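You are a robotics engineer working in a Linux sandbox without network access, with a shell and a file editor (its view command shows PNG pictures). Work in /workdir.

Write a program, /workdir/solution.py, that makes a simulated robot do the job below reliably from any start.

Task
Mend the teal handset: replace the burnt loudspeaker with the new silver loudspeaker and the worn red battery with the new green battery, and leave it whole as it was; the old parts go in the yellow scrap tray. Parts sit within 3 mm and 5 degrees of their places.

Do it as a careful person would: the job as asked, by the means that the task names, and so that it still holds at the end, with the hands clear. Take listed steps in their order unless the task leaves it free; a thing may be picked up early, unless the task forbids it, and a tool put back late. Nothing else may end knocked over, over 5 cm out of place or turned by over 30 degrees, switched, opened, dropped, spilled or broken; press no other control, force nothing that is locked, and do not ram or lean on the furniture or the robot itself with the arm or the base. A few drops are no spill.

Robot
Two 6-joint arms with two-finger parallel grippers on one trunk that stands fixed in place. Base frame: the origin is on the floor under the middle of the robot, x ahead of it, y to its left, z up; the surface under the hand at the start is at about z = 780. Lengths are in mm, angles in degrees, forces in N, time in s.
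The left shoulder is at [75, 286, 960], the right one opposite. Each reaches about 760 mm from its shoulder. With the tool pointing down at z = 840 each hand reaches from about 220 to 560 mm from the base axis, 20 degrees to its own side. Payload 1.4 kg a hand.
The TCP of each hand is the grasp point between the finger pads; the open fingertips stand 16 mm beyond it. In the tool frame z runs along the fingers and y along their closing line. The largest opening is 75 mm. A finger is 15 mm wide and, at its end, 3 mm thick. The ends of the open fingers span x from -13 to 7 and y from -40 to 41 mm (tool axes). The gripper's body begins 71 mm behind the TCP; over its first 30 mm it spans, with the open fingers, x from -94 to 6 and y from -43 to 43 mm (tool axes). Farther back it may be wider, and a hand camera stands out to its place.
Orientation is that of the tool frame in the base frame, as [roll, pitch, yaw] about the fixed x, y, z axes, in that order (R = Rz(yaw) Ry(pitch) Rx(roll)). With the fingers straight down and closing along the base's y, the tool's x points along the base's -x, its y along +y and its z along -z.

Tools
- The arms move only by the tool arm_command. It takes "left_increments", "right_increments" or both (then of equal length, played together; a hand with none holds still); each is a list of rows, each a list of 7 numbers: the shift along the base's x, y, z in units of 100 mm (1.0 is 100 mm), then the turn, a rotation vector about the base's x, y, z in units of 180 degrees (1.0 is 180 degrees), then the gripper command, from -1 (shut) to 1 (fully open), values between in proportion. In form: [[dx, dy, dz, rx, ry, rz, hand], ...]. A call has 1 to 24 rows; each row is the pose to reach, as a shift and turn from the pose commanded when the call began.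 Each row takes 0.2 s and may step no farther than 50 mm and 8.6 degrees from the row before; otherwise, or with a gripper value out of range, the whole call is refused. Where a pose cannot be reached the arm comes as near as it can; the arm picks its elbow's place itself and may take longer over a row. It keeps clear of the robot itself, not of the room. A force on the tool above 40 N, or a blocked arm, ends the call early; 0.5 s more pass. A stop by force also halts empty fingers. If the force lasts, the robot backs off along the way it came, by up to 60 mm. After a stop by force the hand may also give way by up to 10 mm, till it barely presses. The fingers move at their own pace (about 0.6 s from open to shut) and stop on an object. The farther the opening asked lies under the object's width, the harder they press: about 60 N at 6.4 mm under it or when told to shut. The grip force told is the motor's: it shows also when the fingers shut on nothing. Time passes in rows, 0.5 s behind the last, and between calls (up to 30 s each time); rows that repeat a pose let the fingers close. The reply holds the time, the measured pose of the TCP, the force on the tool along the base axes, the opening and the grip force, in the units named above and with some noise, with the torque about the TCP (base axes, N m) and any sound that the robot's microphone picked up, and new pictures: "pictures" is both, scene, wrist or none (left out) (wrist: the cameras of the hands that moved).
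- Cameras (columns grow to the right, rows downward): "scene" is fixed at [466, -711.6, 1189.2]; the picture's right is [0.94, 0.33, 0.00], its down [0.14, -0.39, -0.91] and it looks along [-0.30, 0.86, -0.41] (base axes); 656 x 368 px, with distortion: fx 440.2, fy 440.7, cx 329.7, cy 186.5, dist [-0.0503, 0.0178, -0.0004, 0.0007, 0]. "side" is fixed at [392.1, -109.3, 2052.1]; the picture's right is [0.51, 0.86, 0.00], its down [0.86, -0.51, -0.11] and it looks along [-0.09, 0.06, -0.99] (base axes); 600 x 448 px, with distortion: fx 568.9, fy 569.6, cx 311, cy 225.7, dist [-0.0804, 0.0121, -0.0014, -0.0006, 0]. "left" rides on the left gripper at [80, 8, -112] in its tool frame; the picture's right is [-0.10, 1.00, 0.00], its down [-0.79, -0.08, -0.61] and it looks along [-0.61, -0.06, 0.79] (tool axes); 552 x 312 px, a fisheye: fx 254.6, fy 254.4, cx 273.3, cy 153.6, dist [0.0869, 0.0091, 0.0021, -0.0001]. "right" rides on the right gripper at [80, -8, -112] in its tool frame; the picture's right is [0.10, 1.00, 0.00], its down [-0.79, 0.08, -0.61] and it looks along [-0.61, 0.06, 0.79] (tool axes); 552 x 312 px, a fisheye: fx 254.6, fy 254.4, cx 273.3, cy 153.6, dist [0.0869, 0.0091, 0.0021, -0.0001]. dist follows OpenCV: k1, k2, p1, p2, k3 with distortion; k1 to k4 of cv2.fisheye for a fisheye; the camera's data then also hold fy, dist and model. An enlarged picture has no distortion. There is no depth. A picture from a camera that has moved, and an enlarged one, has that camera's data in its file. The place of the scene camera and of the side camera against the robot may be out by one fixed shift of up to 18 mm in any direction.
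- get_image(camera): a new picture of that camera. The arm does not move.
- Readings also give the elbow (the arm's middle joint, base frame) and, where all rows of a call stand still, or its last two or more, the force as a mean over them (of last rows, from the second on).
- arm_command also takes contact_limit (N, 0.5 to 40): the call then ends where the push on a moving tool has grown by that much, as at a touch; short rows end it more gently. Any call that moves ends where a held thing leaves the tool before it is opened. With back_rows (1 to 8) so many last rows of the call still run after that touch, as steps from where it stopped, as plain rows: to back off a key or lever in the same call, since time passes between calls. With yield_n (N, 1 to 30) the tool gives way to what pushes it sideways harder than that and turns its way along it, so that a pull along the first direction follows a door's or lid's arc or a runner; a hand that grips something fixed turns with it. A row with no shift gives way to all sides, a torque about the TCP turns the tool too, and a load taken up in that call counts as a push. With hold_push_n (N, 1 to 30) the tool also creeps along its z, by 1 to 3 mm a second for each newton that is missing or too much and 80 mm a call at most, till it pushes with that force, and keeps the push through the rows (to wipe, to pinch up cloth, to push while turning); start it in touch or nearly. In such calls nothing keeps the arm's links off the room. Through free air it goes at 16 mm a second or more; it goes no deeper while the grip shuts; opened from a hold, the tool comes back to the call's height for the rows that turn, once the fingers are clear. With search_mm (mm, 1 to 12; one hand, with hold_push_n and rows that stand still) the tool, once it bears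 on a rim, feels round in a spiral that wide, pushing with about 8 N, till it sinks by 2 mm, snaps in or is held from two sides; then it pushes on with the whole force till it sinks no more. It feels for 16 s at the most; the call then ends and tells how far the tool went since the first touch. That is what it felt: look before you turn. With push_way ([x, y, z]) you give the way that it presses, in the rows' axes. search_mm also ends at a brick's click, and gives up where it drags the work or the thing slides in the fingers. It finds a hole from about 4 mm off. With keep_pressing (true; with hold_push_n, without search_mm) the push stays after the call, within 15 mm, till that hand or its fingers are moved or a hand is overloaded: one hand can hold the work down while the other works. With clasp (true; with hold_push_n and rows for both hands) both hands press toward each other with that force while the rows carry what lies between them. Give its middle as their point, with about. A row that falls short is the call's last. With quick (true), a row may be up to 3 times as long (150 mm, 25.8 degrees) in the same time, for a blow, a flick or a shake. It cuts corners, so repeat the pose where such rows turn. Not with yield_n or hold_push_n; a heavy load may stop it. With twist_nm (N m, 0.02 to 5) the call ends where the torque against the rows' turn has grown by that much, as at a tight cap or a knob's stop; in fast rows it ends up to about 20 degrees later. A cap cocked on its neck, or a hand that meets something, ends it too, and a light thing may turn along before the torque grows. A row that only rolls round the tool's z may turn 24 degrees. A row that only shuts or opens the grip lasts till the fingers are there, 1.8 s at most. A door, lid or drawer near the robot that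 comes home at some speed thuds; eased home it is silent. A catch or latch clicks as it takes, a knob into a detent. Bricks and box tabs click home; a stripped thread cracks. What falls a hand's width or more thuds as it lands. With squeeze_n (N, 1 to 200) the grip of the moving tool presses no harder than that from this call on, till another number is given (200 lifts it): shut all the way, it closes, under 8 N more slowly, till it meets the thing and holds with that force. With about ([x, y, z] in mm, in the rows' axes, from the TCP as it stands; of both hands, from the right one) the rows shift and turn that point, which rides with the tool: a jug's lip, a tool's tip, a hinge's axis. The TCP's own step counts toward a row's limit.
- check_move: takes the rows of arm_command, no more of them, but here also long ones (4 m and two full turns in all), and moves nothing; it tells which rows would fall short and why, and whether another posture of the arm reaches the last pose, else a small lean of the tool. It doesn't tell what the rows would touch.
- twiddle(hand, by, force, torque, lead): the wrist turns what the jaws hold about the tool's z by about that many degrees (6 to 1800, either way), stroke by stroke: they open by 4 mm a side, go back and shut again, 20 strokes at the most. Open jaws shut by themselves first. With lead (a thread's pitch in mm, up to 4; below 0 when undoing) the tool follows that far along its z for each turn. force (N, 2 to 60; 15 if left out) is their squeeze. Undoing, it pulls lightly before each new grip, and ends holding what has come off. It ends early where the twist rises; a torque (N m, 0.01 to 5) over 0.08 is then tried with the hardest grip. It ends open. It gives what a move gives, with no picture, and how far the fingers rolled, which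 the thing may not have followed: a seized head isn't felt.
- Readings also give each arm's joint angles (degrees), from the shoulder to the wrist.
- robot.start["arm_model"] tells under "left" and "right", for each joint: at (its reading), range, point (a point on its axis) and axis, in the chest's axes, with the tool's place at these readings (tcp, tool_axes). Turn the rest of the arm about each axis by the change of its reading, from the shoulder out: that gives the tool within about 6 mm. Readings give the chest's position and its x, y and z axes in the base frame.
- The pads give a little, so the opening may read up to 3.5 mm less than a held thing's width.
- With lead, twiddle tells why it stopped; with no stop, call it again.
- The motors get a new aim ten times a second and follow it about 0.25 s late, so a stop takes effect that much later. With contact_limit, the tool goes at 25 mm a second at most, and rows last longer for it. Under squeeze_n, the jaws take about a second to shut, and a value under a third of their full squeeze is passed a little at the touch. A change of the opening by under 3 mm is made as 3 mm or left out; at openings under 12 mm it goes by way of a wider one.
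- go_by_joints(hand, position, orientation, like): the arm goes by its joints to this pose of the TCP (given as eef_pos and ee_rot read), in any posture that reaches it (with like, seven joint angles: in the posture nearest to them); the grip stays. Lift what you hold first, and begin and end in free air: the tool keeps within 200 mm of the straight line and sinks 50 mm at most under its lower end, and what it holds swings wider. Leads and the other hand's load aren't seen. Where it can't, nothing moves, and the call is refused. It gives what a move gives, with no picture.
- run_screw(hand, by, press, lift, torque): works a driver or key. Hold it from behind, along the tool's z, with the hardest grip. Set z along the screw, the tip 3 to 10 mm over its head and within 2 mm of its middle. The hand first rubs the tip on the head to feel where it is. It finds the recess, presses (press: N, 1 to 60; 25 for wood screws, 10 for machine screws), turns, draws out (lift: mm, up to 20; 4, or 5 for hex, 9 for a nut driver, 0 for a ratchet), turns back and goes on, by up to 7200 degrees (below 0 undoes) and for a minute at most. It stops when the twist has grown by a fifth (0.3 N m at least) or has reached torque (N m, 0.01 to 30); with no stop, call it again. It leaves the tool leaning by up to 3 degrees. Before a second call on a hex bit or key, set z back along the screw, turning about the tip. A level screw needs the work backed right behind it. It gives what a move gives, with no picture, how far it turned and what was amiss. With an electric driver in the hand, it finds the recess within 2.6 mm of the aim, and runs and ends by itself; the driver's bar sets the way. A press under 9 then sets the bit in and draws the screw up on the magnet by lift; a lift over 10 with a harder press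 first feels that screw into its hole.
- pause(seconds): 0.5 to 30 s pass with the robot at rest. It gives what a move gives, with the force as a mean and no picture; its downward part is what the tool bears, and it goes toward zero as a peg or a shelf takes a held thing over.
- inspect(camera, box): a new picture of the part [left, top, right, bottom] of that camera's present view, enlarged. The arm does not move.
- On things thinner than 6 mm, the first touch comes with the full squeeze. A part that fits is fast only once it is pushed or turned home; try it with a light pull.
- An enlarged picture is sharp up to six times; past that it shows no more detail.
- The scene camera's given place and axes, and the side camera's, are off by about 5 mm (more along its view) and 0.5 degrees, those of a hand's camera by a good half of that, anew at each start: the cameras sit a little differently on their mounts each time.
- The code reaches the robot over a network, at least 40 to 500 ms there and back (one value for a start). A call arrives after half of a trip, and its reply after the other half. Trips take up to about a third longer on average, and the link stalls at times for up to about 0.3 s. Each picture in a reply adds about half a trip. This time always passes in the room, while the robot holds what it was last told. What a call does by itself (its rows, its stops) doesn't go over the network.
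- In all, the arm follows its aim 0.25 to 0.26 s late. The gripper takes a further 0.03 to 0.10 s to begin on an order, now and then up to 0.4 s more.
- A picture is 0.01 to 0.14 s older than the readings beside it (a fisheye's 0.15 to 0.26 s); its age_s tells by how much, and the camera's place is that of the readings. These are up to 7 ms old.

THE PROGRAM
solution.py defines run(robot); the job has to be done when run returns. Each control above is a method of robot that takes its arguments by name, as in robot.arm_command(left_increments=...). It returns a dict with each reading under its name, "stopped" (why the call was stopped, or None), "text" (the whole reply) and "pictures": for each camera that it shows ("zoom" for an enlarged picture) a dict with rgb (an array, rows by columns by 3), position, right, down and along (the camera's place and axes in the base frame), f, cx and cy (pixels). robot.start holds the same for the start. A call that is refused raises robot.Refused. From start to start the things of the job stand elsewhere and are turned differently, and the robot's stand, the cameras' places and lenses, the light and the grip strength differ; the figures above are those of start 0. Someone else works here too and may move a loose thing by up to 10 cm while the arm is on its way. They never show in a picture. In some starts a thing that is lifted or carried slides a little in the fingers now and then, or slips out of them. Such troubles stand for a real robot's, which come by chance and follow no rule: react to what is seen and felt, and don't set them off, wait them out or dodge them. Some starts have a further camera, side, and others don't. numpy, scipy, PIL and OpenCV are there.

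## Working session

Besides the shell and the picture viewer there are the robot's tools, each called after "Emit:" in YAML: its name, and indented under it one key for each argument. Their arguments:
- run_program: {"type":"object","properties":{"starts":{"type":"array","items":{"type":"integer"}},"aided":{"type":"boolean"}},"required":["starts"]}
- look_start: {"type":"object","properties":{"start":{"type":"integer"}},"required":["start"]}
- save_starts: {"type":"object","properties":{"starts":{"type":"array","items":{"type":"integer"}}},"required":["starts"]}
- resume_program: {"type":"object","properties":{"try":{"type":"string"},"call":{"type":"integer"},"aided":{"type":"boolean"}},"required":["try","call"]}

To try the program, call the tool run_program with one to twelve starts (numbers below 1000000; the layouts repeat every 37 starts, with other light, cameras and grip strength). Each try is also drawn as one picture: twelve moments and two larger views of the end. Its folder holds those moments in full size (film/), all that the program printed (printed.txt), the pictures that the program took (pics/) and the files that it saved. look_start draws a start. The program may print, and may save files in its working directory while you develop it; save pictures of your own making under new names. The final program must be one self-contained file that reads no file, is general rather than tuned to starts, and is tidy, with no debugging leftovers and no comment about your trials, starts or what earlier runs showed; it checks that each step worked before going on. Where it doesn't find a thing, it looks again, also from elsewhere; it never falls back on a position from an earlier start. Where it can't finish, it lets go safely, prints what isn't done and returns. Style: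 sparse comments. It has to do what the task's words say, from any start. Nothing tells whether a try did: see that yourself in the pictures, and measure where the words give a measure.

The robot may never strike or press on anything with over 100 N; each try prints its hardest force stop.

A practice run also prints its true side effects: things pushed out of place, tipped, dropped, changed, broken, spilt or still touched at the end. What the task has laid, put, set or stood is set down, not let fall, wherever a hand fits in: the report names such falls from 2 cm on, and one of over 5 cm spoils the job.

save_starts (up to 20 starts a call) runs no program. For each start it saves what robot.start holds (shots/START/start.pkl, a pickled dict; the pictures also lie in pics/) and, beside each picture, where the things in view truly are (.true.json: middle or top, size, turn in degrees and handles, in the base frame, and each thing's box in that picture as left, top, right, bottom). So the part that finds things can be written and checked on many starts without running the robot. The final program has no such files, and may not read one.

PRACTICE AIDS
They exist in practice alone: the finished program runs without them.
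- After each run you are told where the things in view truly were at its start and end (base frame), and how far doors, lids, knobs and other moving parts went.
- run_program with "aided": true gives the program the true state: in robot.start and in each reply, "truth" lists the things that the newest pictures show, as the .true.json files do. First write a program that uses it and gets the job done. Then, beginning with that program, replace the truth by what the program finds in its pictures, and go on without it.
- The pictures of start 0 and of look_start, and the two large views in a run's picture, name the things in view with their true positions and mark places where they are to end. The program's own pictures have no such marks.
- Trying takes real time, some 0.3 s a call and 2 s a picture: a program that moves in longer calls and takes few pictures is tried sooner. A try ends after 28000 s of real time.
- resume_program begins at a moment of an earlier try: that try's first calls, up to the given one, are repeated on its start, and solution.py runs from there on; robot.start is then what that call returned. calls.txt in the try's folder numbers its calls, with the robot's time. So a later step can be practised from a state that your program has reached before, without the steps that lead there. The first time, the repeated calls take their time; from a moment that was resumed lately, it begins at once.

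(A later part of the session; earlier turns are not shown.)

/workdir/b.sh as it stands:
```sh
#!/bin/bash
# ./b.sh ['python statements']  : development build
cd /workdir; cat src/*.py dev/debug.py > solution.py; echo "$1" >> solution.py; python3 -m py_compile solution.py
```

```bash
cd /workdir && cut -c1-200 runs/036_start0/log.txt
```

```text
STEP 7 call 124
  * discard c124 burnt loudspeaker 38
  * take c124 left burnt loudspeaker 0
  * find c124 handset 
        c125 l t142 n4 [103.4 -70.3  16.2] -> [359.4   8.1 102.8] F [-3.5  3.5 -0.4] op 74.6
      see v0 c126 l handset 1.00 592 at [363.88   2.11  18.21] [ 0.33  0.2  -0.52] moved [0.53 1.36 0.7 ]
        c127 l t144 n3 [  2.1  42.4 -34.9] -> [362.2  50.   68.6] F [ 3.2 -3.5 -0.1] op 31.9
      see v1 c128 l handset 1.00 291 at [362.03   0.32  18.13] [ 0.1   0.23 -0.68] moved [-1.84 -1.81 -0.07]
        c129 l t145 n3 [ -1.7  -1.6 -19.7] -> [361.3  48.   49.1] F [0.5 0.3 1.7] op 31.9
      see v2 c130 l handset 1.00 266 at [361.61  -0.46  17.36] [ 0.16  0.32 -0.76] moved [-0.4  -0.79 -0.77]
        c131 l t147 n5 [ -0.6  -0.7 -12.1] -> [359.6  47.   35.1] F [0.5 0.5 0.4] op 31.9
      see v3 c132 l handset 1.00 234 at [361.78  -0.28  17.16] [ 0.08  0.32 -0.68] moved [ 0.17  0.18 -0.2 ]
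        c133 l t149 n3 [0. 0. 0.] -> [360.2  47.   34.9] F [ 1.3 -0.9  0.1] op 23.3
        c134 l t150 n2 [0. 0. 0.] -> [360.2  46.9  35.1] F [-1.8  0.2 -0.5] op 32.3
PRINT Trying again: the grip on the burnt loudspeaker was not right.
  * let_go c134
        c135 l t152 n3 [ 0.2 -0.4 50.3] -> [358.8  46.2  84. ] F [ 0.6  0.6 -1.4] op 32.3
  * discard c135 burnt loudspeaker 38
  * take c135 left burnt loudspeaker 0
  * find c135 handset 
        c136 l t153 n2 [ -0.1 -40.9  15.7] -> [359.7   4.8 101.9] F [-3.8  4.3 -1.2] op 74.9
      see v4 c137 l handset 1.00 580 at [363.34   1.04  18.04] [ 0.36  0.18 -0.56] moved [1.54 1.35 0.89]
        c138 l t154 n3 [  2.2  43.3 -34.5] -> [361.4  47.   67.1] F [-2.5  3.4 -0.4] op 44.9
      see v5 c139 l handset 0.96 382 at [363.02   0.88  17.53] [ 0.23  0.32 -0.66] moved [-0.31 -0.17 -0.5 ]
        c140 l t156 n3 [ -0.1   0.6 -19.6] -> [361.2  48.6  48. ] F [ 0.7 -0.7  0.8] op 31.9
      see v6 c141 l handset 1.00 265 at [362.65   0.66  17.41] [ 0.09  0.26 -0.49] moved [-0.37 -0.23 -0.13]
        c142 l t157 n4 [ -0.4  -0.1 -11.4] -> [360.6  48.6  36.2] F [-1.8  1.4 -1.1] op 31.9
      see v7 c143 l handset 1.00 233 at [362.5    0.43  17.4 ] [ 0.11  0.33 -0.55] moved [-0.15 -0.22 -0.  ]
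        c144 l t160 n3 [0. 0. 0.] -> [361.1  49.   36.1] F [ 2.3 -1.8  2.5] op 18.7
        c145 l t161 n3 [ 0.2  0.4 26.3] -> [361.3  49.1  60.9] F [-1.1  0.1 -2.4] op 18.7
      see v8 c146 l burnt_loudspeaker 1.00 56 at [362.92  37.86  47.49] [ 1.05  0.29 -0.55] moved [-0.16 -0.02  0.18]
  * carry_over c146 left scrap tray 
        c147 l t164 n10 [ -7.2 185.6   0.4] -> [353.4 234.2  60.9] F [ 1.1 -1.7 -0.3] op 18.7
      see v9 c148 l burnt_loudspeaker 1.00 56 at [354.8  222.78  47.29] [-0.86  0.54 -0.45] moved [-0.18  0.1  -0.1 ]
      see v10 c149 l scrap_tray 1.00 71 at [355.16 186.91  17.45] [-0.59  1.02 -0.62] moved [-0.16  1.65 -0.98]
  * lay c149 left 
        c150 l t166 n4 [  0.3   1.7 -30.3] -> [354.3 236.3  32.6] F [ 0.1 -0.2  0.9] op 18.7
        c151 l t168 n13 [  0.   0. -24.] -> [354.1 236.5  20.9] F [ 0.4 -0.5  1.8] op 18.7  > stopped in row 9 (left hand): touch
        c152 l t169 n13 [  0.   0. -24.] -> [354.1 236.4  20.9] F [1.2 0.2 1.7] op 18.7  > stopped in row 3 (left hand): touch
        c153 l t170 n2 [0. 0. 0.] -> [354.  236.3  20.5] F [-0.2 -0.1  0.7] op 31.7
        c154 l t172 n3 [-0.1 -0.1 65.3] -> [353.3 237.2  85.6] F [-1.  -0.8 -1.3] op 31.7
  * find c154 scrap tray 
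        c155 l t172 n1 [ -0.3 -24.8  15.5] -> [352.3 210.7 102.3] F [-2.4  0.7 -0.3] op 74.7
      see v11 c156 l scrap_tray 0.97 114 at [355.75 185.4   17.88] [-1.13  0.07 -0.29] moved [ 0.6  -1.5   0.42]
  * find c156 burnt loudspeaker 
        c157 l t173 n1 [ 0.4 23.8 -0.6] -> [352.5 233.3 100.2] F [ 1.8 -0.2  1.1] op 74.7
      see v12 c158 l burnt_loudspeaker 1.00 56 at [355.04 223.9    8.47] [ 0.29  0.95 -0.76] moved [-0.41 -1.08  1.2 ]
STEP 8 call 158
  * install c158 silver loudspeaker
  * take c158 right silver loudspeaker 0
  * find c158 silver loudspeaker 
        c159 l t175 n5 [-94.8  95.9  85.3] -> [260.8 328.3 184.7] F [ 0.7 -0.7 -1.9] op 74.7
        c160 r t177 n6 [ 98.5 134.4 -86. ] -> [ 355.6 -189.4  106.6] F [-2.1 -1.9 -0.1] op 75.0
        c161 r t178 n1 [ 0.3  0.3 -1.3] -> [ 356.4 -189.3  105.1] F [-0.5  0.5  1.6] op 75.0
      see v13 c162 r silver_loudspeaker 1.00 56 at [ 358.55 -185.75   14.62] [ 1.06 -0.12 30.44] moved [ 0.88 -0.93  3.66]
        c163 r t179 n3 [  1.9  -1.3 -43.8] -> [ 357.  -190.5   60.8] F [-0.5  0.3  0.6] op 31.9
      see v14 c164 r silver_loudspeaker 1.00 56 at [ 359.53 -187.32   16.39] [ 1.07 -0.07 30.44] moved [ 0.06 -1.82  1.8 ]
        c165 r t181 n3 [  1.4  -1.1 -17.6] -> [ 359.5 -190.8   42.5] F [-0.2  0.3  0.9] op 31.9
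      see v15 c166 r silver_loudspeaker 1.00 56 at [ 359.89 -187.77   16.58] [ 0.7  -0.3  30.44] moved [ 0.08 -0.57  0.2 ]
        c167 r t182 n4 [  0.2  -0.3 -10.8] -> [ 360.5 -190.3   32.5] F [-0.6 -0.8  1. ] op 31.9
      see v16 c168 r silver_loudspeaker 1.00 56 at [ 359.62 -187.36   15.88] [ 1.23 -0.17 30.44] moved [-0.03  0.49 -0.7 ]
        c169 r t184 n2 [-0.6 -0.1 -1. ] -> [ 360.4 -190.3   30.9] F [ 0.5 -0.2  1.5] op 31.9
      see v17 c170 r silver_loudspeaker 1.00 56 at [ 359.6  -187.18   15.57] [ 1.63 -0.14 30.44] moved [ 0.07  0.16 -0.31]
        c171 r t186 n3 [0. 0. 0.] -> [ 359.4 -190.3   30.7] F [-1.2  0.  -0.1] op 18.7
        c172 r t187 n4 [-0.2  0.5 33. ] -> [ 359.5 -190.2   62.5] F [ 0.7 -0.2 -1.1] op 18.7
      see v18 c173 r silver_loudspeaker 1.00 56 at [ 359.87 -186.17   47.63] [ 1.88 -1.07 30.43] moved [0.63 0.7  0.24]
  * carry_over c173 right handset 
        c174 r t190 n12 [  1.4 225.1   0.4] -> [362.3  35.6  64.5] F [-3.1 -4.6 -0.6] op 18.7
      see v19 c175 r silver_loudspeaker 1.00 56 at [364.21  38.49  49.79] [ 0.83  0.76 -0.49] moved [-0.14 -0.17  0.27]
      see v20 c176 r handset 1.00 369 at [363.8   -1.58  18.51] [-0.18 -0.01 -0.3 ] moved [1.31 2.42 1.71]
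  * insert c176 right silver loudspeaker
        c177 r t192 n5 [  0.6   2.5 -14.4] -> [360.5  37.1  48.2] F [0.9 0.2 0.1] op 18.7
      see v21 c178 r silver_loudspeaker 1.00 56 at [362.29  39.79  33.23] [ 0.08  0.01 -0.17] moved [-0.25 -0.04 -0.24]
      see v22 c179 r handset 0.99 371 at [363.42  -0.64  18.69] [-0.09 -0.16 -0.14] moved [-0.38  0.94  0.18]
    misfit silver loudspeaker [-1.2  -1.35  8.99  0.17  0.17 -0.03] F [0.9 0.2 0.1] held [ 0.26 41.9  20.03]
        c180 r t194 n3 [ 0.2  1.1 -5. ] -> [362.2  38.6  44.6] F [-2.3 -2.8 -0.8] op 18.7
      see v23 c181 r silver_loudspeaker 1.00 56 at [364.31  41.27  30.06] [-0.08 -0.22 -0.06] moved [0.29 0.02 0.44]
      see v24 c182 r handset 0.99 370 at [363.66  -0.87  18.79] [-0.14 -0.1  -0.15] moved [ 0.24 -0.23  0.11]
    misfit silver loudspeaker [ 0.57  0.36  5.75  0.06 -0.12  0.08] F [-2.3 -2.8 -0.8] held [-0.03 41.87 19.6 ]
        c183 r t196 n6 [ 0.  -0.  -7.9] -> [361.5  38.5  38.8] F [1.7 0.5 3.8] op 18.7
      see v25 c184 r silver_loudspeaker 1.00 56 at [363.36  41.29  23.77] [-0.28 -0.14 -0.06] moved [-0.26  0.14 -0.49]
      see v26 c185 r handset 1.00 368 at [363.52  -0.49  18.24] [-0.11 -0.12 -0.17] moved [-0.14  0.38 -0.56]
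    misfit silver loudspeaker [-0.27  0.01 -0.01 -0.17 -0.02  0.11] F [1.7 0.5 3.8] held [ 0.23 41.74 20.09]
        c186 r t198 n5 [ 0.   0.  -0.4] -> [361.5  38.5  38.8] F [1.4 1.4 3.5] op 18.7
        c187 r t200 n2 [0. 0. 0.] -> [361.5  38.3  39.6] F [ 0.6  0.4 -0.4] op 31.7
        c188 r t201 n3 [-0.4 -0.2 51.7] -> [362.6  37.9  86.8] F [ 3.9  5.  -0.9] op 31.7
  * seat c188 silver loudspeaker
  * find c188 silver loudspeaker 
        c189 r t204 n12 [-104.  -361.   100.3] -> [ 258.  -322.5  187.4] F [2.1 0.1 1.3] op 31.7
        c190 l t207 n9 [ 102.5 -278.   -84.5] -> [363.5  54.  101.4] F [-3.7  3.1 -1. ] op 74.7
      see v27 c191 l silver_loudspeaker 1.00 56 at [362.73  37.86  20.92] [ 0.98 -0.13 -0.06] moved [-0.64 -3.42 -2.86]
      see v28 c192 l silver_loudspeaker 1.00 56 at [362.61  38.03  21.75] [ 1.2   0.06 -0.06] moved [-0.11  0.18  0.83]
      see v29 c193 l handset 0.98 545 at [361.94  -3.42  16.7 ] [ 0.33  0.22 -0.54] moved [-1.58 -2.93 -1.54]
    misfit silver loudspeaker [ 0.27 -0.23 -0.8   0.87 -0.16  0.48] F [-3.7  3.1 -1. ]  
      see v30 c194 l silver_loudspeaker 1.00 56 at [362.5   38.05  21.34] [ 1.24  0.03 -0.06] moved [-0.11  0.01 -0.42]
      see v31 c195 l handset 0.97 541 at [361.91  -3.45  16.68] [ 0.3   0.24 -0.55] moved [-0.02 -0.03 -0.02]
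    misfit silver loudspeaker [ 0.19 -0.18 -1.17  0.94 -0.2   0.49] F [-3.7  3.1 -1. ]  
STEP 9 call 195
  * install c195 inner frame
  * take c195 left inner frame 0
  * find c195 inner frame 
        c196 l t209 n4 [-106.4   26.5   -0.1] -> [255.4  79.3 102.1] F [ 2.5 -3.7 -0.8] op 74.7
      see v32 c197 l inner_frame 0.99 199 at [258.27  51.26   8.36] [ 0.25 -0.12 -0.48] moved [-0.56  0.34  0.49]
        c198 l t211 n3 [ -0.6  -0.  -48.5] -> [254.5  79.4  55. ] F [-0.2  0.5  0.3] op 64.7
      see v33 c199 l inner_frame 0.99 198 at [259.06  51.07   7.94] [ 0.41 -0.02 -0.61] moved [ 0.79 -0.18 -0.42]
        c200 l t212 n3 [  1.1  -0.3 -20.1] -> [255.5  78.8  34.1] F [-1.   0.1  1.9] op 64.7
      see v34 c201 l inner_frame 0.96 193 at [259.27  50.93   7.61] [ 0.43  0.07 -0.51] moved [ 0.21 -0.15 -0.33]
        c202 l t214 n4 [  0.4  -0.  -11.5] -> [255.7  78.7  22.6] F [-1.1  0.9  0.4] op 64.7
      see v35 c203 l inner_frame 0.98 164 at [259.39  50.76   8.2 ] [ 0.45  0.05 -0.51] moved [ 0.12 -0.17  0.59]
        c204 l t215 n3 [0. 0. 0.] -> [256.3  78.1  22.5] F [-1.5  0.8  0.4] op 48.6
        c205 l t217 n5 [ 0.3 -0.7 43.2] -> [256.9  77.6  64.8] F [ 1.2 -2.4 -1.2] op 48.6
      see v36 c206 l inner_frame 0.98 164 at [259.87  49.29  50.63] [ 0.5   0.08 -0.45] moved [-0.08 -0.99  0.19]
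  * carry_over c206 left handset 
        c207 l t219 n6 [103.8 -58.7   0.1] -> [361.1  19.8  66. ] F [ 3.3 -3.4 -0.9] op 48.6
      see v37 c208 l inner_frame 0.98 164 at [363.9   -8.34  51.44] [ 0.11  0.15 -0.61] moved [-0.17  0.24 -0.49]
      see v38 c209 l handset 1.00 125 at [363.41   1.2   17.86] [ 0.21  0.39 -0.42] moved [1.44 0.25 0.57]
  * insert c209 left inner frame
        c210 l t221 n5 [  1.4  -0.2 -13.1] -> [362.1  20.6  52.3] F [-0.8  0.9  0.3] op 48.6
      see v39 c211 l inner_frame 0.98 164 at [365.04  -7.38  38.2 ] [ 0.29  0.64 -0.35] moved [0.2  0.12 0.58]
      see v40 c212 l handset 0.99 103 at [363.26   0.97  17.66] [ 0.8   0.39 -0.52] moved [-0.14 -0.23 -0.2 ]
    misfit inner frame [ 0.41  1.93 10.97 -0.51  0.25  0.17] F [-0.8  0.9  0.3] held [ 0.05 12.12 25.26]
        c213 l t223 n3 [-0.4 -1.  -6.6] -> [361.9  19.4  46.4] F [ 1.8 -2.8  0. ] op 48.6
      see v41 c214 l inner_frame 0.98 164 at [364.94  -8.55  31.88] [ 0.65  0.54 -0.55] moved [ 0.15 -0.   -0.34]
      see v42 c215 l handset 1.00 100 at [362.47  -0.31  17.96] [ 0.66  0.4  -0.69] moved [-0.79 -1.28  0.31]
    misfit inner frame [ 1.18  1.94  4.39 -0.02  0.13  0.13] F [ 1.8 -2.8  0. ] held [-0.11 12.12 25.58]
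        c216 l t224 n2 [-1.  -1.4  0.4] -> [360.7  17.7  46.1] F [-1.1  1.5  0.1] op 48.6
      see v43 c217 l inner_frame 0.98 164 at [363.05 -10.68  31.79] [ 0.59  0.52 -0.61] moved [-0.68 -0.41  0.2 ]
      see v44 c218 l handset 1.00 107 at [362.14  -0.17  17.88] [ 0.48  0.32 -0.7 ] moved [-0.32  0.13 -0.08]
    misfit inner frame [-0.34 -0.37  4.38  0.11  0.2   0.09] F [-1.1  1.5  0.1] held [ 0.59 12.54 25.4 ]
        c219 l t226 n6 [-0.   0.1 -6.9] -> [360.6  17.6  42.2] F [-0.3 -0.4  5.2] op 48.6
      see v45 c220 l inner_frame 0.98 164 at [363.22 -10.65  28.26] [ 0.53  0.39 -0.62] moved [0.26 0.13 0.35]
      see v46 c221 l handset 0.99 104 at [362.11  -0.11  17.34] [ 0.67  0.25 -0.76] moved [-0.03  0.06 -0.55]
    misfit inner frame [-0.1  -0.4   1.39 -0.14  0.14  0.14] F [-0.3 -0.4  5.2] held [ 0.33 12.41 25.07]
        c222 l t228 n5 [0. 0. 0.] -> [360.7  17.6  42.2] F [0.1 0.5 4.5] op 48.6
        c223 l t230 n2 [0. 0. 0.] -> [360.3  18.6  39.9] F [-1.3  2.1  0.2] op 63.6
        c224 l t231 n2 [-0.4  1.  46.6] -> [360.2  18.8  83.3] F [ 0.2  0.4 -0.6] op 63.6
  * seat c224 inner frame
  * find c224 inner frame 
        c225 l t232 n1 [-0.1 -1.1 15.9] -> [359.9  17.8  98.7] F [ 1.1 -0.1 -0.2] op 74.6
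      see v47 c226 l inner_frame 0.99 199 at [363.4  -10.12  29.05] [ 0.17  0.08 -0.57] moved [0.05 0.54 0.78]
      see v48 c227 l inner_frame 0.99 199 at [363.38 -10.11  29.05] [ 0.18  0.07 -0.58] moved [-0.02  0.01 -0.  ]
      see v49 c228 l handset 1.00 185 at [362.32   0.45  18.37] [ 0.21  0.22 -0.66] moved [0.19 0.58 1.03]
    misfit inner frame [-0.13 -0.51  1.07 -0.03 -0.15  0.08] F [ 1.1 -0.1 -0.2]  
        c229 l t234 n3 [  0.4 -11.3 -44.6] -> [359.3   6.6  56.7] F [-3.1  4.1 -0.1] op 0.0
        c230 l t235 n2 [  0.3  -0.  -13.3] -> [360.5   5.6  44.4] F [0.4 0.5 1.7] op 0.0
        c231 l t236 n3 [-0.  0. -3.] -> [360.3   6.4  41.1] F [-0.2 -1.2  0.5] op 0.0
        c232 l t237 n3 [-0.  0. -3.] -> [360.4   6.5  40.3] F [ 1.7 -1.7  5.9] op 0.0
        c233 l t239 n3 [-0.  0. -3.] -> [360.6   7.1  39.8] F [ 1.8 -1.9  8.3] op 0.0
        c234 l t240 n3 [-0.  0. -3.] -> [360.8   7.5  39.1] F [ 0.   0.1 11.5] op 0.0
        c235 l t241 n3 [-0.  0. -3.] -> [361.    8.1  39. ] F [ 0.3 -3.9 16.4] op 0.0
        c236 l t242 n3 [-0.  0. -3.] -> [361.    8.4  38. ] F [-1.9  0.1 18.9] op 0.0
        c237 l t244 n3 [-0.  0. -3.] -> [360.8   8.6  37.4] F [-2.  -0.8 24.2] op 0.0
        c238 l t245 n3 [-0.  0. -3.] -> [359.6   9.2  35.5] F [-1.9 -1.9 25. ] op 0.0  > heard: snap
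        c239 l t246 n5 [ 0.1 -0.1 24. ] -> [362.1   5.6  43.3] F [-4.3  3.8  0.3] op 0.0
        c240 l t247 n2 [ 0.  -0.  42.8] -> [362.5   6.3  84.5] F [ 0.2  0.8 -0.9] op 0.0
  * find c240 inner frame 
        c241 l t248 n1 [-2.2 11.7 16.6] -> [358.9  17.7 101. ] F [ 3.  -3.7 -0.3] op 75.0
      see v50 c242 l inner_frame 0.99 199 at [364.91  -8.44  27.71] [ 0.1   0.03 -0.52] moved [ 1.51  1.68 -1.34]
      see v51 c243 l inner_frame 0.99 199 at [364.95  -8.56  27.68] [ 0.11  0.01 -0.53] moved [ 0.04 -0.12 -0.04]
      see v52 c244 l handset 1.00 182 at [363.77   1.73  18.22] [ 0.11  0.13 -0.4 ] moved [ 1.44  1.3  -0.16]
    misfit inner frame [-0.03 -0.26 -0.17  0.   -0.12 -0.12] F [ 3.  -3.7 -0.3]  
STEP 10 call 244
  * install c244 green battery
  * take c244 right green battery 0
  * find c244 green battery 
        c245 l t252 n10 [-101.5  312.8   85.1] -> [258.9 330.3 186.1] F [ 1.5 -1.5  0.1] op 75.0
        c246 r t253 n6 [127.8  84.5 -84.9] -> [ 383.9 -239.8  102.3] F [-2.  -0.7  0.5] op 74.9
      see v53 c247 r green_battery 0.99 153 at [ 383.88 -231.49   14.77] [ 1.3   1.   30.26] moved [ 1.07  0.48 -1.02]
        c248 r t255 n3 [  2.7   0.3 -44.2] -> [ 387.  -239.3   59.7] F [-2.8 -0.9  0.9] op 51.9
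      see v54 c249 r green_battery 0.99 153 at [ 384.31 -233.     15.72] [ 1.25  0.91 29.74] moved [-0.41 -1.49  0.99]
        c250 r t256 n3 [  0.2  -0.9 -18.5] -> [ 387.3 -239.9   41.2] F [-0.2 -0.2  0.3] op 51.9
      see v55 c251 r green_battery 0.99 153 at [ 384.62 -233.58   15.62] [ 1.28  0.91 29.91] moved [-0.01 -0.66 -0.09]
        c252 r t258 n4 [  0.2  -0.3 -11.4] -> [ 388.4 -240.1   30.1] F [0.1 0.6 1.2] op 51.9
      see v56 c253 r green_battery 0.99 153 at [ 384.71 -233.29   15.82] [ 1.33  1.01 29.91] moved [0.22 0.22 0.2 ]
        c254 r t260 n3 [0. 0. 0.] -> [ 388.3 -239.6   29.8] F [1.2 0.7 2.1] op 41.0
        c255 r t261 n4 [ 0.3  0.5 33.5] -> [ 387.8 -238.7   60.5] F [ 0.   0.  -1.5] op 41.0
      see v57 c256 r green_battery 0.99 114 at [ 384.57 -232.09   46.35] [ 1.29  1.15 30.22] moved [ 0.48  0.07 -0.17]
  * carry_over c256 right handset 
        c257 r t264 n12 [-26.7 224.4   1.1] -> [362.5 -14.   63.8] F [-2.7 -3.6 -0.7] op 41.0
      see v58 c258 r green_battery 0.98 112 at [363.13  -7.09  50.08] [ 0.2  -0.32 -0.03] moved [-0.07 -0.17  0.59]
      see v59 c259 r handset 0.81 211 at [364.51  -3.48  19.5 ] [ 0.03 -0.12 -0.35] moved [ 0.4   0.38 -0.29]
  * insert c259 right green battery
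        c260 r t266 n3 [ 0.1  0.3 -4.1] -> [362.5 -14.   60. ] F [-0.4 -0.5  0.4] op 41.0
      see v60 c261 r green_battery 0.98 113 at [363.19  -7.39  46.18] [ 0.03  0.04 -0.27] moved [ 0.11 -0.27 -0.09]
      see v61 c262 r handset 0.79 199 at [365.19  -3.72  19.58] [ 0.1  -0.07 -0.48] moved [ 0.68 -0.23  0.08]
    misfit green battery [-0.02  0.29 17.04 -0.07  0.11  0.21] F [-0.4 -0.5  0.4] held [-0.07 -8.65 25.07]
        c263 r t268 n3 [ 0.4 -0.1 -6.1] -> [362.7 -13.9  54.9] F [-0.2  0.   0.5] op 41.0
      see v62 c264 r green_battery 0.98 111 at [363.02  -7.2   41.3 ] [ 0.01  0.07 -0.26] moved [-0.37  0.09  0.22]
      see v63 c265 r handset 0.79 194 at [364.94  -3.52  19.59] [ 0.16 -0.05 -0.5 ] moved [-0.25  0.19  0.01]
    misfit green battery [ 0.04  0.3  12.16 -0.15  0.12  0.23] F [-0.2  0.   0.5] held [ 0.3  -8.74 24.85]
        c266 r t270 n6 [ 0.   0.  -8.7] -> [362.9 -13.7  45.4] F [-0.2  0.4  0. ] op 41.0
      see v64 c267 r green_battery 0.98 113 at [363.29  -7.24  31.55] [ 0.06  0.   -0.35] moved [ 0.06 -0.25 -0.25]
      see v65 c268 r handset 0.87 182 at [364.92  -3.49  19.57] [ 0.12  0.08 -0.44] moved [-0.03  0.03 -0.03]
    misfit green battery [ 0.3   0.19  2.43 -0.05 -0.08  0.09] F [-0.2  0.4  0. ] held [ 0.24 -8.49 25.1 ]
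        c269 r t273 n5 [ 0.  0. -6.] -> [362.3 -13.7  41.8] F [3.4 4.  7.5] op 41.0
        c270 r t274 n2 [0. 0. 0.] -> [362.8 -13.5  42.4] F [0.5 0.9 1.4] op 52.0
        c271 r t275 n2 [ 0.2  0.6 48.4] -> [364.3 -15.1  86. ] F [ 0.7  0.5 -0.7] op 52.0
  * seat c271 green battery
  * find c271 green battery 
        c272 r t278 n10 [-105.4 -308.8  100.6] -> [ 257.1 -320.7  187.4] F [-0.3  0.5 -1. ] op 52.0
        c273 l t281 n11 [ 104.  -331.2  -85. ] -> [362.    1.8 103.6] F [-3.5  4.8 -0.4] op 75.0
      see v66 c274 l green_battery 0.96 148 at [361.7   -8.88  28.71] [ 0.01 -0.07 -0.39] moved [-0.99 -1.66  0.75]
      see v67 c275 l green_battery 0.95 147 at [361.56  -8.8   28.86] [ 0.03  0.01 -0.44] moved [-0.14  0.08  0.16]
      see v68 c276 l handset 1.00 240 at [363.2   -4.27  19.82] [ 0.3   0.07 -0.64] moved [-1.71 -0.79  0.25]
    misfit green battery [ 0.32 -0.58 -0.48 -0.27 -0.06  0.21] F [-3.5  4.8 -0.4]  
      see v69 c277 l green_battery 0.95 147 at [361.6   -8.78  29.06] [-0.02  0.08 -0.42] moved [0.04 0.02 0.19]
      see v70 c278 l handset 1.00 239 at [363.21  -4.28  19.84] [ 0.29  0.08 -0.64] moved [ 0.01 -0.01  0.02]
    misfit green battery [ 0.35 -0.55 -0.31 -0.31  0.    0.22] F [-3.5  4.8 -0.4]  
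STEP 11 call 278
  * install c278 cover
  * take c278 left cover 0
  * find c278 cover 
        c279 l t284 n8 [-105.6  221.3   -0.8] -> [254.4 220.9 101.1] F [ 2.3 -0.8 -0.4] op 75.0
      see v71 c280 l cover 0.96 220 at [260.12 205.09   3.98] [-0.17  0.48 -0.25] moved [-0.92  0.72  0.88]
        c281 l t286 n3 [  0.2   0.9 -53.9] -> [254.7 221.7  49.1] F [ 0.2  0.  -0.2] op 66.0
      see v72 c282 l cover 0.99 227 at [261.07 205.06   3.33] [-0.16  0.75 -0.09] moved [ 0.95 -0.02 -0.64]
        c283 l t287 n3 [  1.3   0.  -20.2] -> [256.1 221.2  28.8] F [-0.6 -0.3  1.2] op 66.0
      see v73 c284 l cover 0.99 191 at [261.14 205.15   3.4 ] [-0.19  0.67 -0.02] moved [0.07 0.09 0.07]
        c285 l t289 n4 [  0.2   0.3 -11.3] -> [256.7 221.9  17. ] F [-1.2 -0.3  1.4] op 66.0
      see v74 c286 l cover 0.99 179 at [261.17 204.94   3.32] [-0.2   0.69 -0.02] moved [ 0.03 -0.2  -0.08]
        c287 l t290 n3 [0. 0. 0.] -> [256.8 221.9  17.2] F [-0.5  0.6  0.8] op 54.1
        c288 l t292 n5 [ 0.  -0.1 45. ] -> [257.3 221.2  60.4] F [-0.2  0.2 -2.1] op 54.1
      see v75 c289 l cover 0.99 131 at [261.39 204.32  46.68] [-0.21  0.68 -0.14] moved [-0.29  0.09  0.15]
  * carry_over c289 left handset 
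        c290 l t295 n12 [ 104.3 -202.5    0.2] -> [363.1  19.3  60.4] F [-4.3  4.3 -0.1] op 54.1
      see v76 c291 l cover 0.99 129 at [367.35   1.99  47.39] [-0.22  0.04 -0.43] moved [ 0.12 -0.41  0.66]
      see v77 c292 l handset 1.00 126 at [361.93  -4.32  19.24] [ 0.69  0.42 -0.73] moved [-1.01 -1.26 -1.01]
  * insert c292 left cover
        c293 l t297 n3 [-1.5 -1.2 -4.1] -> [361.5  17.2  57. ] F [-1.7  1.6  0.6] op 54.1
      see v78 c294 l cover 0.99 132 at [365.19   0.59  43.44] [ 0.41  0.62 -0.71] moved [-0.5   0.65 -0.47]
      see v79 c295 l handset 0.93 110 at [362.06  -4.25  19.57] [ 0.65  0.4  -0.74] moved [0.12 0.07 0.33]
    misfit cover [ 0.49 -0.27 14.73 -0.24  0.21  0.03] F [-1.7  1.6  0.6] held [ 0.6  11.68 26.23]
        c296 l t298 n3 [ 0.2 -0.2 -5.2] -> [360.5  18.5  53.2] F [ 0.5 -0.2  0.1] op 54.1
      see v80 c297 l cover 0.99 132 at [364.38   1.85  39.73] [ 0.58  0.51 -0.66] moved [ 0.2  -0.06  0.12]
      see v81 c298 l handset 0.96 121 at [362.42  -4.27  19.71] [ 0.54  0.36 -0.66] moved [ 0.36 -0.01  0.14]
    misfit cover [-0.64  0.92 10.85  0.04  0.15 -0.  ] F [ 0.5 -0.2  0.1] held [ 0.38 11.73 26.11]
        c299 l t300 n2 [ 0.3 -0.2 -0.4] -> [360.4  18.2  51.7] F [-0.9  1.4  0.6] op 54.1
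      see v82 c300 l cover 0.99 132 at [364.24   1.65  37.92] [ 0.65  0.58 -0.71] moved [-0.02  0.09 -0.29]
      see v83 c301 l handset 1.00 102 at [362.49  -4.51  19.42] [ 0.59  0.45 -0.69] moved [ 0.08 -0.25 -0.29]
    misfit cover [-0.87  0.96  9.32  0.06  0.13 -0.02] F [-0.9  1.4  0.6] held [ 0.4  11.64 26.41]
        c302 l t301 n2 [ 0.4 -0.6  0.1] -> [360.9  17.3  52.1] F [-1.5  1.3  0. ] op 54.1
      see v84 c303 l cover 0.99 131 at [365.     0.58  38.5 ] [ 0.51  0.46 -0.71] moved [ 0.24 -0.16  0.16]
      see v85 c304 l handset 0.98 118 at [362.39  -4.5   19.51] [ 0.62  0.35 -0.73] moved [-0.1   0.01  0.1 ]
    misfit cover [ 0.03 -0.09  9.83 -0.11  0.11  0.02] F [-1.5  1.3  0. ] held [ 0.15 11.8  26.26]
        c305 l t303 n6 [-0.   0.1 -7.3] -> [360.7  16.9  44.7] F [-1.1  3.1 -0.4] op 54.1
      see v86 c306 l cover 0.99 131 at [364.69   0.19  30.98] [ 0.71  0.53 -0.74] moved [-0.1  -0.02 -0.09]
      see v87 c307 l handset 1.00 102 at [362.4   -4.88  19.33] [ 0.54  0.43 -0.67] moved [ 0.01 -0.38 -0.18]
    misfit cover [-0.27 -0.21  2.47  0.16  0.1  -0.07] F [-1.1  3.1 -0.4] held [ 0.25 11.82 26.35]
        c308 l t305 n5 [ 0.  0. -5.] -> [360.9  17.   43.7] F [-0.2 -0.2  7.8] op 54.1
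        c309 l t307 n2 [0. 0. 0.] -> [361.1  17.8  44.5] F [ 1.6 -2.3  0.8] op 66.1
        c310 l t308 n2 [ 0.   0.5 46.6] -> [361.3  19.5  84.5] F [ 0.4  0.  -1.5] op 66.1
  * seat c310 cover
  * find c310 cover 
        c311 l t309 n1 [-0.9 -0.7 15.5] -> [361.1  18.5  99.5] F [ 2.8 -3.8 -1. ] op 75.0
      see v88 c312 l cover 0.90 208 at [365.55   1.39  32.04] [-0.   -0.23 -0.66] moved [0.61 1.14 2.03]
      see v89 c313 l cover 0.92 211 at [364.73   1.21  30.46] [-0.03  0.14 -0.7 ] moved [-0.82 -0.19 -1.57]
      see v90 c314 l handset 1.00 151 at [362.43  -4.    20.23] [ 0.21  0.33 -0.66] moved [0.01 0.89 0.89]
    misfit cover [-0.22 -0.14  1.11 -0.24 -0.19 -0.05] F [ 2.8 -3.8 -1. ]  
        c315 l t311 n2 [  0.  -11.7 -35. ] -> [360.7   6.   67.9] F [ 1.2 -1.5  1.7] op 0.0
        c316 l t312 n2 [ -0.1   0.1 -13.8] -> [360.7   6.4  53.8] F [-4.3  4.4 -0.1] op 0.0
        c317 l t313 n3 [-0.  0. -3.] -> [360.4   6.   51.8] F [-0.3  0.4  0.4] op 0.0
        c318 l t314 n3 [-0.  0. -3.] -> [360.3   6.1  50.6] F [ 1.5 -1.3  6.9] op 0.0
        c319 l t315 n3 [-0.  0. -3.] -> [360.1   6.2  50. ] F [-0.5  0.1  8.3] op 0.0
        c320 l t317 n3 [-0.  0. -3.] -> [360.7   7.3  49.4] F [ 2.5 -2.3 13.1] op 0.0
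        c321 l t318 n3 [-0.  0. -3.] -> [360.6   7.4  48.6] F [-0.4 -0.5 17.2] op 0.0
        c322 l t319 n3 [-0.  0. -3.] -> [360.5   7.6  48.1] F [-0.4 -2.1 21.5] op 0.0
        c323 l t320 n3 [-0.  0. -3.] -> [360.4   7.5  46.8] F [-2.5 -1.9 21.4] op 0.0  > heard: snap
        c324 l t322 n5 [ 0.1 -0.1 21. ] -> [361.3   6.   52.7] F [-1.9  2.3 -0.3] op 0.0
        c325 l t323 n2 [ 0.   0.  33.4] -> [360.5   6.5  84.3] F [-1.   1.3 -1.2] op 0.0
  * find c325 cover 
        c326 l t324 n1 [-0.2 11.7 16.8] -> [360.7  15.8 102.7] F [-1.   1.2 -1. ] op 74.9
      see v91 c327 l cover 0.93 213 at [366.22   3.    29.12] [ 0.15  0.03 -0.57] moved [ 1.47  1.81 -1.34]
      see v92 c328 l cover 0.91 210 at [366.21   2.97  29.11] [ 0.11  0.08 -0.57] moved [-0.01 -0.03 -0.01]
      see v93 c329 l handset 1.00 133 at [363.82  -2.46  19.99] [ 0.18  0.29 -0.35] moved [ 1.37  1.56 -0.23]
    misfit cover [-0.11  0.07 -0.03 -0.07 -0.21 -0.22] F [-1.   1.2 -1. ]  
PRINT The handset is mended and the old parts are in the scrap tray.
  * let_go c329
        c330 l t328 n10 [-102.4  313.6   84.2] -> [258.9 331.2 188.5] F [2.3 0.3 0.6] op 74.9
real time 202.23728227615356 calls 330 pictures 94
```

```bash
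cd /workdir && ./b.sh 'TRIES=4'
```

```text
(no output)
```

Emit:
run_program:
  starts: [1,2,3,4,5,6]

```text
start 1: the program ran to its end; ended at 142 s after 155 calls; force stops 0; side effects: none; picture: runs/037_start1/film.png
truly, at the start (base frame, mm): silver loudspeaker middle [569.0, -84.0, 797.0], turned -102.0 degrees; green battery middle [557.0, -141.0, 797.0], turned -102.0 degrees; teal handset middle [510.0, 100.0, 797.0], turned -90.0 degrees; inner frame middle [510.0, 100.0, 805.0], turned -90.0 degrees; teal cover middle [510.0, 100.0, 809.0], turned -90.0 degrees; yellow scrap tray top [505.0, 290.0, 784.0], turned -90.0 degrees; yellow scrap tray middle [505.0, 290.0, 790.0], turned -90.0 degrees; steel phone holder middle [510.0, 100.0, 789.0], turned -90.0 degrees; spares block middle [555.0, -118.0, 787.0], turned -102.0 degrees; soldering iron middle [665.0, 226.0, 811.0], turned 0.0 degrees; speaker board middle [625.0, 100.0, 781.0], turned -90.0 degrees; iron rest middle [665.0, 235.0, 800.0], turned -90.0 degrees
truly, at the end (base frame, mm): silver loudspeaker middle [569.0, -84.0, 797.0], turned -102.0 degrees; green battery middle [557.0, -141.0, 797.0], turned -102.0 degrees; teal handset middle [508.0, 98.0, 797.0], turned -90.0 degrees; inner frame middle [508.0, 98.0, 805.0], turned -90.0 degrees; teal cover middle [510.0, 98.0, 814.0], turned -91.0 degrees; yellow scrap tray top [505.0, 290.0, 784.0], turned -90.0 degrees; yellow scrap tray middle [505.0, 290.0, 790.0], turned -90.0 degrees; steel phone holder middle [508.0, 98.0, 789.0], turned -90.0 degrees; spares block middle [555.0, -118.0, 787.0], turned -102.0 degrees; soldering iron middle [665.0, 226.0, 811.0], turned 0.0 degrees; iron rest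 middle [665.0, 235.0, 800.0], turned -90.0 degrees
truly, parts that move: station heat knob turns from -120 (shut) to 120 (open) degrees: -120 at the start, -120 to -120 on the way, -120 at the end
Trying again: the cover did not come off.
Trying again: the handset is not where it was.
Trying again: the handset is not where it was.
Trying again: the handset is not where it was.
Stopped, as it failed 4 times. Not done: take the cover off; scrap the red battery; take the inner frame off; scrap the burnt loudspeaker; fit the silver loudspeaker; fit the inner frame; fit the green battery; fit the cover.

start 2: the program ran to its end; ended at 73 s after 88 calls; force stops 0; side effects: none; picture: runs/037_start2/film.png
truly, at the start (base frame, mm): silver loudspeaker middle [507.0, -185.0, 797.0], turned -70.0 degrees; green battery middle [527.0, -239.0, 797.0], turned -70.0 degrees; teal handset middle [460.0, 0.0, 797.0], turned -90.0 degrees; inner frame middle [460.0, 0.0, 805.0], turned -90.0 degrees; teal cover middle [460.0, 0.0, 809.0], turned -90.0 degrees; yellow scrap tray top [455.0, 190.0, 784.0], turned -90.0 degrees; yellow scrap tray middle [455.0, 190.0, 790.0], turned -90.0 degrees; steel phone holder middle [460.0, 0.0, 789.0], turned -90.0 degrees; speaker board middle [575.0, 0.0, 781.0], turned -90.0 degrees; soldering iron middle [615.0, 126.0, 811.0], turned 0.0 degrees; iron rest middle [615.0, 135.0, 800.0], turned -90.0 degrees; spares block middle [513.0, -220.0, 787.0], turned -70.0 degrees
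truly, at the end (base frame, mm): silver loudspeaker middle [507.0, -185.0, 797.0], turned -70.0 degrees; green battery middle [527.0, -239.0, 797.0], turned -70.0 degrees; teal handset middle [460.0, 0.0, 797.0], turned -90.0 degrees; inner frame middle [460.0, 0.0, 805.0], turned -90.0 degrees; teal cover middle [460.0, 0.0, 809.0], turned -90.0 degrees; yellow scrap tray top [455.0, 190.0, 784.0], turned -90.0 degrees; yellow scrap tray middle [455.0, 190.0, 790.0], turned -90.0 degrees; spares block middle [513.0, -220.0, 787.0], turned -70.0 degrees; iron cord middle [602.0, 398.0, 786.0]; steel phone holder middle [460.0, 0.0, 789.0], turned -90.0 degrees; soldering iron middle [615.0, 126.0, 811.0], turned 0.0 degrees; iron rest middle [615.0, 135.0, 800.0], turned -90.0 degrees
Trying again: the right hand was stopped on its way.
Trying again: the fingers did not get round the handset.
Trying again: the fingers did not get round the handset.
Trying again: the fingers did not get round the handset.
Stopped, as it failed 4 times. Not done: take the cover off; scrap the red battery; take the inner frame off; scrap the burnt loudspeaker; fit the silver loudspeaker; fit the inner frame; fit the green battery; fit the cover.

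start 3: the program ran to its end; ended at 291 s after 315 calls; force stops 0; side effects: none; picture: runs/037_start3/film.png
truly, at the start (base frame, mm): silver loudspeaker middle [430.0, -233.0, 797.0], turned -80.0 degrees; green battery middle [441.0, -290.0, 797.0], turned -80.0 degrees; teal handset middle [410.0, -50.0, 797.0], turned -90.0 degrees; inner frame middle [410.0, -50.0, 805.0], turned -90.0 degrees; teal cover middle [410.0, -50.0, 809.0], turned -90.0 degrees; yellow scrap tray top [405.0, 140.0, 784.0], turned -90.0 degrees; spares block middle [431.0, -270.0, 787.0], turned -80.0 degrees; yellow scrap tray middle [405.0, 140.0, 790.0], turned -90.0 degrees; steel phone holder middle [410.0, -50.0, 789.0], turned -90.0 degrees; speaker board middle [525.0, -50.0, 781.0], turned -90.0 degrees; soldering iron middle [565.0, 76.0, 811.0], turned 0.0 degrees; iron rest middle [565.0, 85.0, 800.0], turned -90.0 degrees; yellow cloth middle [711.0, -284.0, 783.0], its own corners [[630.0, -212.0, 787.0], [640.0, -359.0, 783.0], [787.0, -354.0, 784.0], [774.0, -211.0, 783.0]], 100% lying open; iron cord middle [552.0, 348.0, 786.0]
truly, at the end (base frame, mm): silver loudspeaker middle [410.0, -8.0, 800.0], turned -92.0 degrees; green battery middle [410.0, -59.0, 806.0], turned -90.0 degrees; teal handset middle [410.0, -50.0, 797.0], turned -90.0 degrees; inner frame middle [410.0, -50.0, 805.0], turned -90.0 degrees; teal cover middle [410.0, -50.0, 809.0], turned -90.0 degrees; burnt loudspeaker middle [405.0, 185.0, 787.0], turned -90.0 degrees; worn red battery middle [405.0, 127.0, 787.0], turned -90.0 degrees; yellow scrap tray top [405.0, 140.0, 784.0], turned -90.0 degrees; spares block middle [431.0, -270.0, 787.0], turned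 -80.0 degrees; yellow scrap tray middle [405.0, 140.0, 790.0], turned -90.0 degrees; iron cord middle [552.0, 348.0, 786.0]; steel phone holder middle [410.0, -50.0, 789.0], turned -90.0 degrees; soldering iron middle [565.0, 76.0, 811.0], turned 0.0 degrees; speaker board middle [525.0, -50.0, 781.0], turned -90.0 degrees; iron rest middle [565.0, 85.0, 800.0], turned -90.0 degrees
Trying again: the green battery does not lie in its seat.
The handset is mended and the old parts are in the scrap tray.

start 4: the program ran to its end; ended at 358 s after 313 calls; force stops 0; side effects: none; picture: runs/037_start4/film.png
truly, at the start (base frame, mm): silver loudspeaker middle [282.0, -222.0, 797.0], turned -82.0 degrees; green battery middle [290.0, -279.0, 797.0], turned -82.0 degrees; teal handset middle [360.0, -50.0, 797.0], turned -90.0 degrees; inner frame middle [360.0, -50.0, 805.0], turned -90.0 degrees; teal cover middle [360.0, -50.0, 809.0], turned -90.0 degrees; yellow scrap tray top [355.0, 140.0, 784.0], turned -90.0 degrees; spares block middle [281.0, -258.0, 787.0], turned -82.0 degrees; yellow scrap tray middle [355.0, 140.0, 790.0], turned -90.0 degrees; steel phone holder middle [360.0, -50.0, 789.0], turned -90.0 degrees; soldering iron middle [515.0, 76.0, 811.0], turned 0.0 degrees; speaker board middle [475.0, -50.0, 781.0], turned -90.0 degrees; iron rest middle [515.0, 85.0, 800.0], turned -90.0 degrees; brass wool middle [625.0, 50.0, 794.0]; yellow cloth middle [661.0, -284.0, 783.0], its own corners [[580.0, -212.0, 787.0], [590.0, -359.0, 783.0], [737.0, -354.0, 784.0], [724.0, -211.0, 783.0]], 100% lying open; brass wool pot middle [625.0, 50.0, 795.0], turned -90.0 degrees; iron cord middle [502.0, 348.0, 786.0]
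truly, at the end (base frame, mm): silver loudspeaker middle [360.0, -8.0, 800.0], turned -90.0 degrees; green battery middle [361.0, -59.0, 806.0], turned -90.0 degrees; teal handset middle [360.0, -50.0, 797.0], turned -90.0 degrees; inner frame middle [360.0, -50.0, 805.0], turned -90.0 degrees; teal cover middle [360.0, -50.0, 809.0], turned -90.0 degrees; burnt loudspeaker middle [355.0, 183.0, 787.0], turned -90.0 degrees; worn red battery middle [356.0, 127.0, 787.0], turned -90.0 degrees; yellow scrap tray top [355.0, 140.0, 784.0], turned -90.0 degrees; spares block middle [281.0, -258.0, 787.0], turned -82.0 degrees; yellow scrap tray middle [355.0, 140.0, 790.0], turned -90.0 degrees; iron cord middle [502.0, 348.0, 786.0]; steel phone holder middle [360.0, -50.0, 789.0], turned -90.0 degrees; soldering iron middle [515.0, 76.0, 811.0], turned 0.0 degrees; station heat knob middle [599.0, 364.0, 807.0], turned to -120.0 degrees (shut -120.0, open 120.0); SIM adapter middle [582.0, 373.0, 781.0], turned 4.0 degrees; iron rest middle [515.0, 85.0, 800.0], turned -90.0 degrees
truly, parts that move: station heat knob turns from -120 (shut) to 120 (open) degrees: -120 at the start, -120 to -120 on the way, -120 at the end; station power switch turns from -10 (shut) to 10 (open) degrees: -10 at the start, -10 to -10 on the way, -10 at the end
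The handset is mended and the old parts are in the scrap tray.

start 5: the program ran to its end; ended at 331 s after 334 calls; force stops 0; side effects: none; picture: runs/037_start5/film.png
truly, at the start (base frame, mm): silver loudspeaker middle [348.0, -190.0, 797.0], turned -117.0 degrees; green battery middle [322.0, -241.0, 797.0], turned -117.0 degrees; teal handset middle [410.0, 0.0, 797.0], turned -90.0 degrees; inner frame middle [410.0, 0.0, 805.0], turned -90.0 degrees; teal cover middle [410.0, 0.0, 809.0], turned -90.0 degrees; yellow scrap tray top [405.0, 190.0, 784.0], turned -90.0 degrees; spares block middle [326.0, -219.0, 787.0], turned -117.0 degrees; steel phone holder middle [410.0, 0.0, 789.0], turned -90.0 degrees; yellow scrap tray middle [405.0, 190.0, 790.0], turned -90.0 degrees; speaker board middle [525.0, 0.0, 781.0], turned -90.0 degrees; soldering iron middle [565.0, 126.0, 811.0], turned 0.0 degrees; iron rest middle [565.0, 135.0, 800.0], turned -90.0 degrees
truly, at the end (base frame, mm): silver loudspeaker middle [410.0, 42.0, 800.0], turned -102.0 degrees; green battery middle [410.0, -9.0, 806.0], turned -90.0 degrees; teal handset middle [410.0, 0.0, 797.0], turned -90.0 degrees; inner frame middle [410.0, 0.0, 805.0], turned -90.0 degrees; teal cover middle [410.0, 0.0, 809.0], turned -90.0 degrees; burnt loudspeaker middle [405.0, 231.0, 787.0], turned -90.0 degrees; worn red battery middle [405.0, 176.0, 787.0], turned -90.0 degrees; yellow scrap tray top [405.0, 190.0, 784.0], turned -90.0 degrees; spares block middle [326.0, -219.0, 787.0], turned -117.0 degrees; yellow scrap tray middle [405.0, 190.0, 790.0], turned -90.0 degrees; iron cord middle [552.0, 398.0, 786.0]; soldering iron middle [565.0,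 126.0, 811.0], turned 0.0 degrees; steel phone holder middle [410.0, 0.0, 789.0], turned -90.0 degrees; iron rest middle [565.0, 135.0, 800.0], turned -90.0 degrees; station heat knob middle [649.0, 414.0, 807.0], turned to -120.0 degrees (shut -120.0, open 120.0); SIM adapter middle [632.0, 423.0, 781.0], turned 4.0 degrees
truly, parts that move: station heat knob turns from -120 (shut) to 120 (open) degrees: -120 at the start, -120 to -120 on the way, -120 at the end
The handset is mended and the old parts are in the scrap tray.

start 6: the program ran to its end; ended at 449 s after 353 calls; force stops 0; side effects: none; picture: runs/037_start6/film.png
truly, at the start (base frame, mm): silver loudspeaker middle [398.0, -186.0, 797.0], turned -73.0 degrees; green battery middle [414.0, -242.0, 797.0], turned -73.0 degrees; teal handset middle [410.0, 0.0, 797.0], turned -90.0 degrees; inner frame middle [410.0, 0.0, 805.0], turned -90.0 degrees; teal cover middle [410.0, 0.0, 809.0], turned -90.0 degrees; yellow scrap tray top [405.0, 190.0, 784.0], turned -90.0 degrees; spares block middle [402.0, -222.0, 787.0], turned -73.0 degrees; steel phone holder middle [410.0, 0.0, 789.0], turned -90.0 degrees; yellow scrap tray middle [405.0, 190.0, 790.0], turned -90.0 degrees; speaker board middle [525.0, 0.0, 781.0], turned -90.0 degrees; soldering iron middle [565.0, 126.0, 811.0], turned 0.0 degrees; iron rest middle [565.0, 135.0, 800.0], turned -90.0 degrees
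truly, at the end (base frame, mm): silver loudspeaker middle [410.0, 41.0, 800.0], turned -90.0 degrees; green battery middle [410.0, -9.0, 806.0], turned -91.0 degrees; teal handset middle [410.0, 0.0, 797.0], turned -90.0 degrees; inner frame middle [410.0, 0.0, 805.0], turned -90.0 degrees; teal cover middle [410.0, 0.0, 809.0], turned -90.0 degrees; burnt loudspeaker middle [403.0, 233.0, 787.0], turned -90.0 degrees; worn red battery middle [404.0, 177.0, 787.0], turned -90.0 degrees; yellow scrap tray top [405.0, 190.0, 784.0], turned -90.0 degrees; spares block middle [402.0, -222.0, 787.0], turned -73.0 degrees; yellow scrap tray middle [405.0, 190.0, 790.0], turned -90.0 degrees; iron cord middle [552.0, 398.0, 786.0]; soldering iron middle [565.0, 126.0, 811.0], turned 0.0 degrees; steel phone holder middle [410.0, 0.0, 789.0], turned -90.0 degrees; iron rest middle [565.0, 135.0, 800.0], turned -90.0 degrees
truly, parts that move: station heat knob turns from -120 (shut) to 120 (open) degrees: -120 at the start, -120 to -120 on the way, -120 at the end
The handset is mended and the old parts are in the scrap tray.
```

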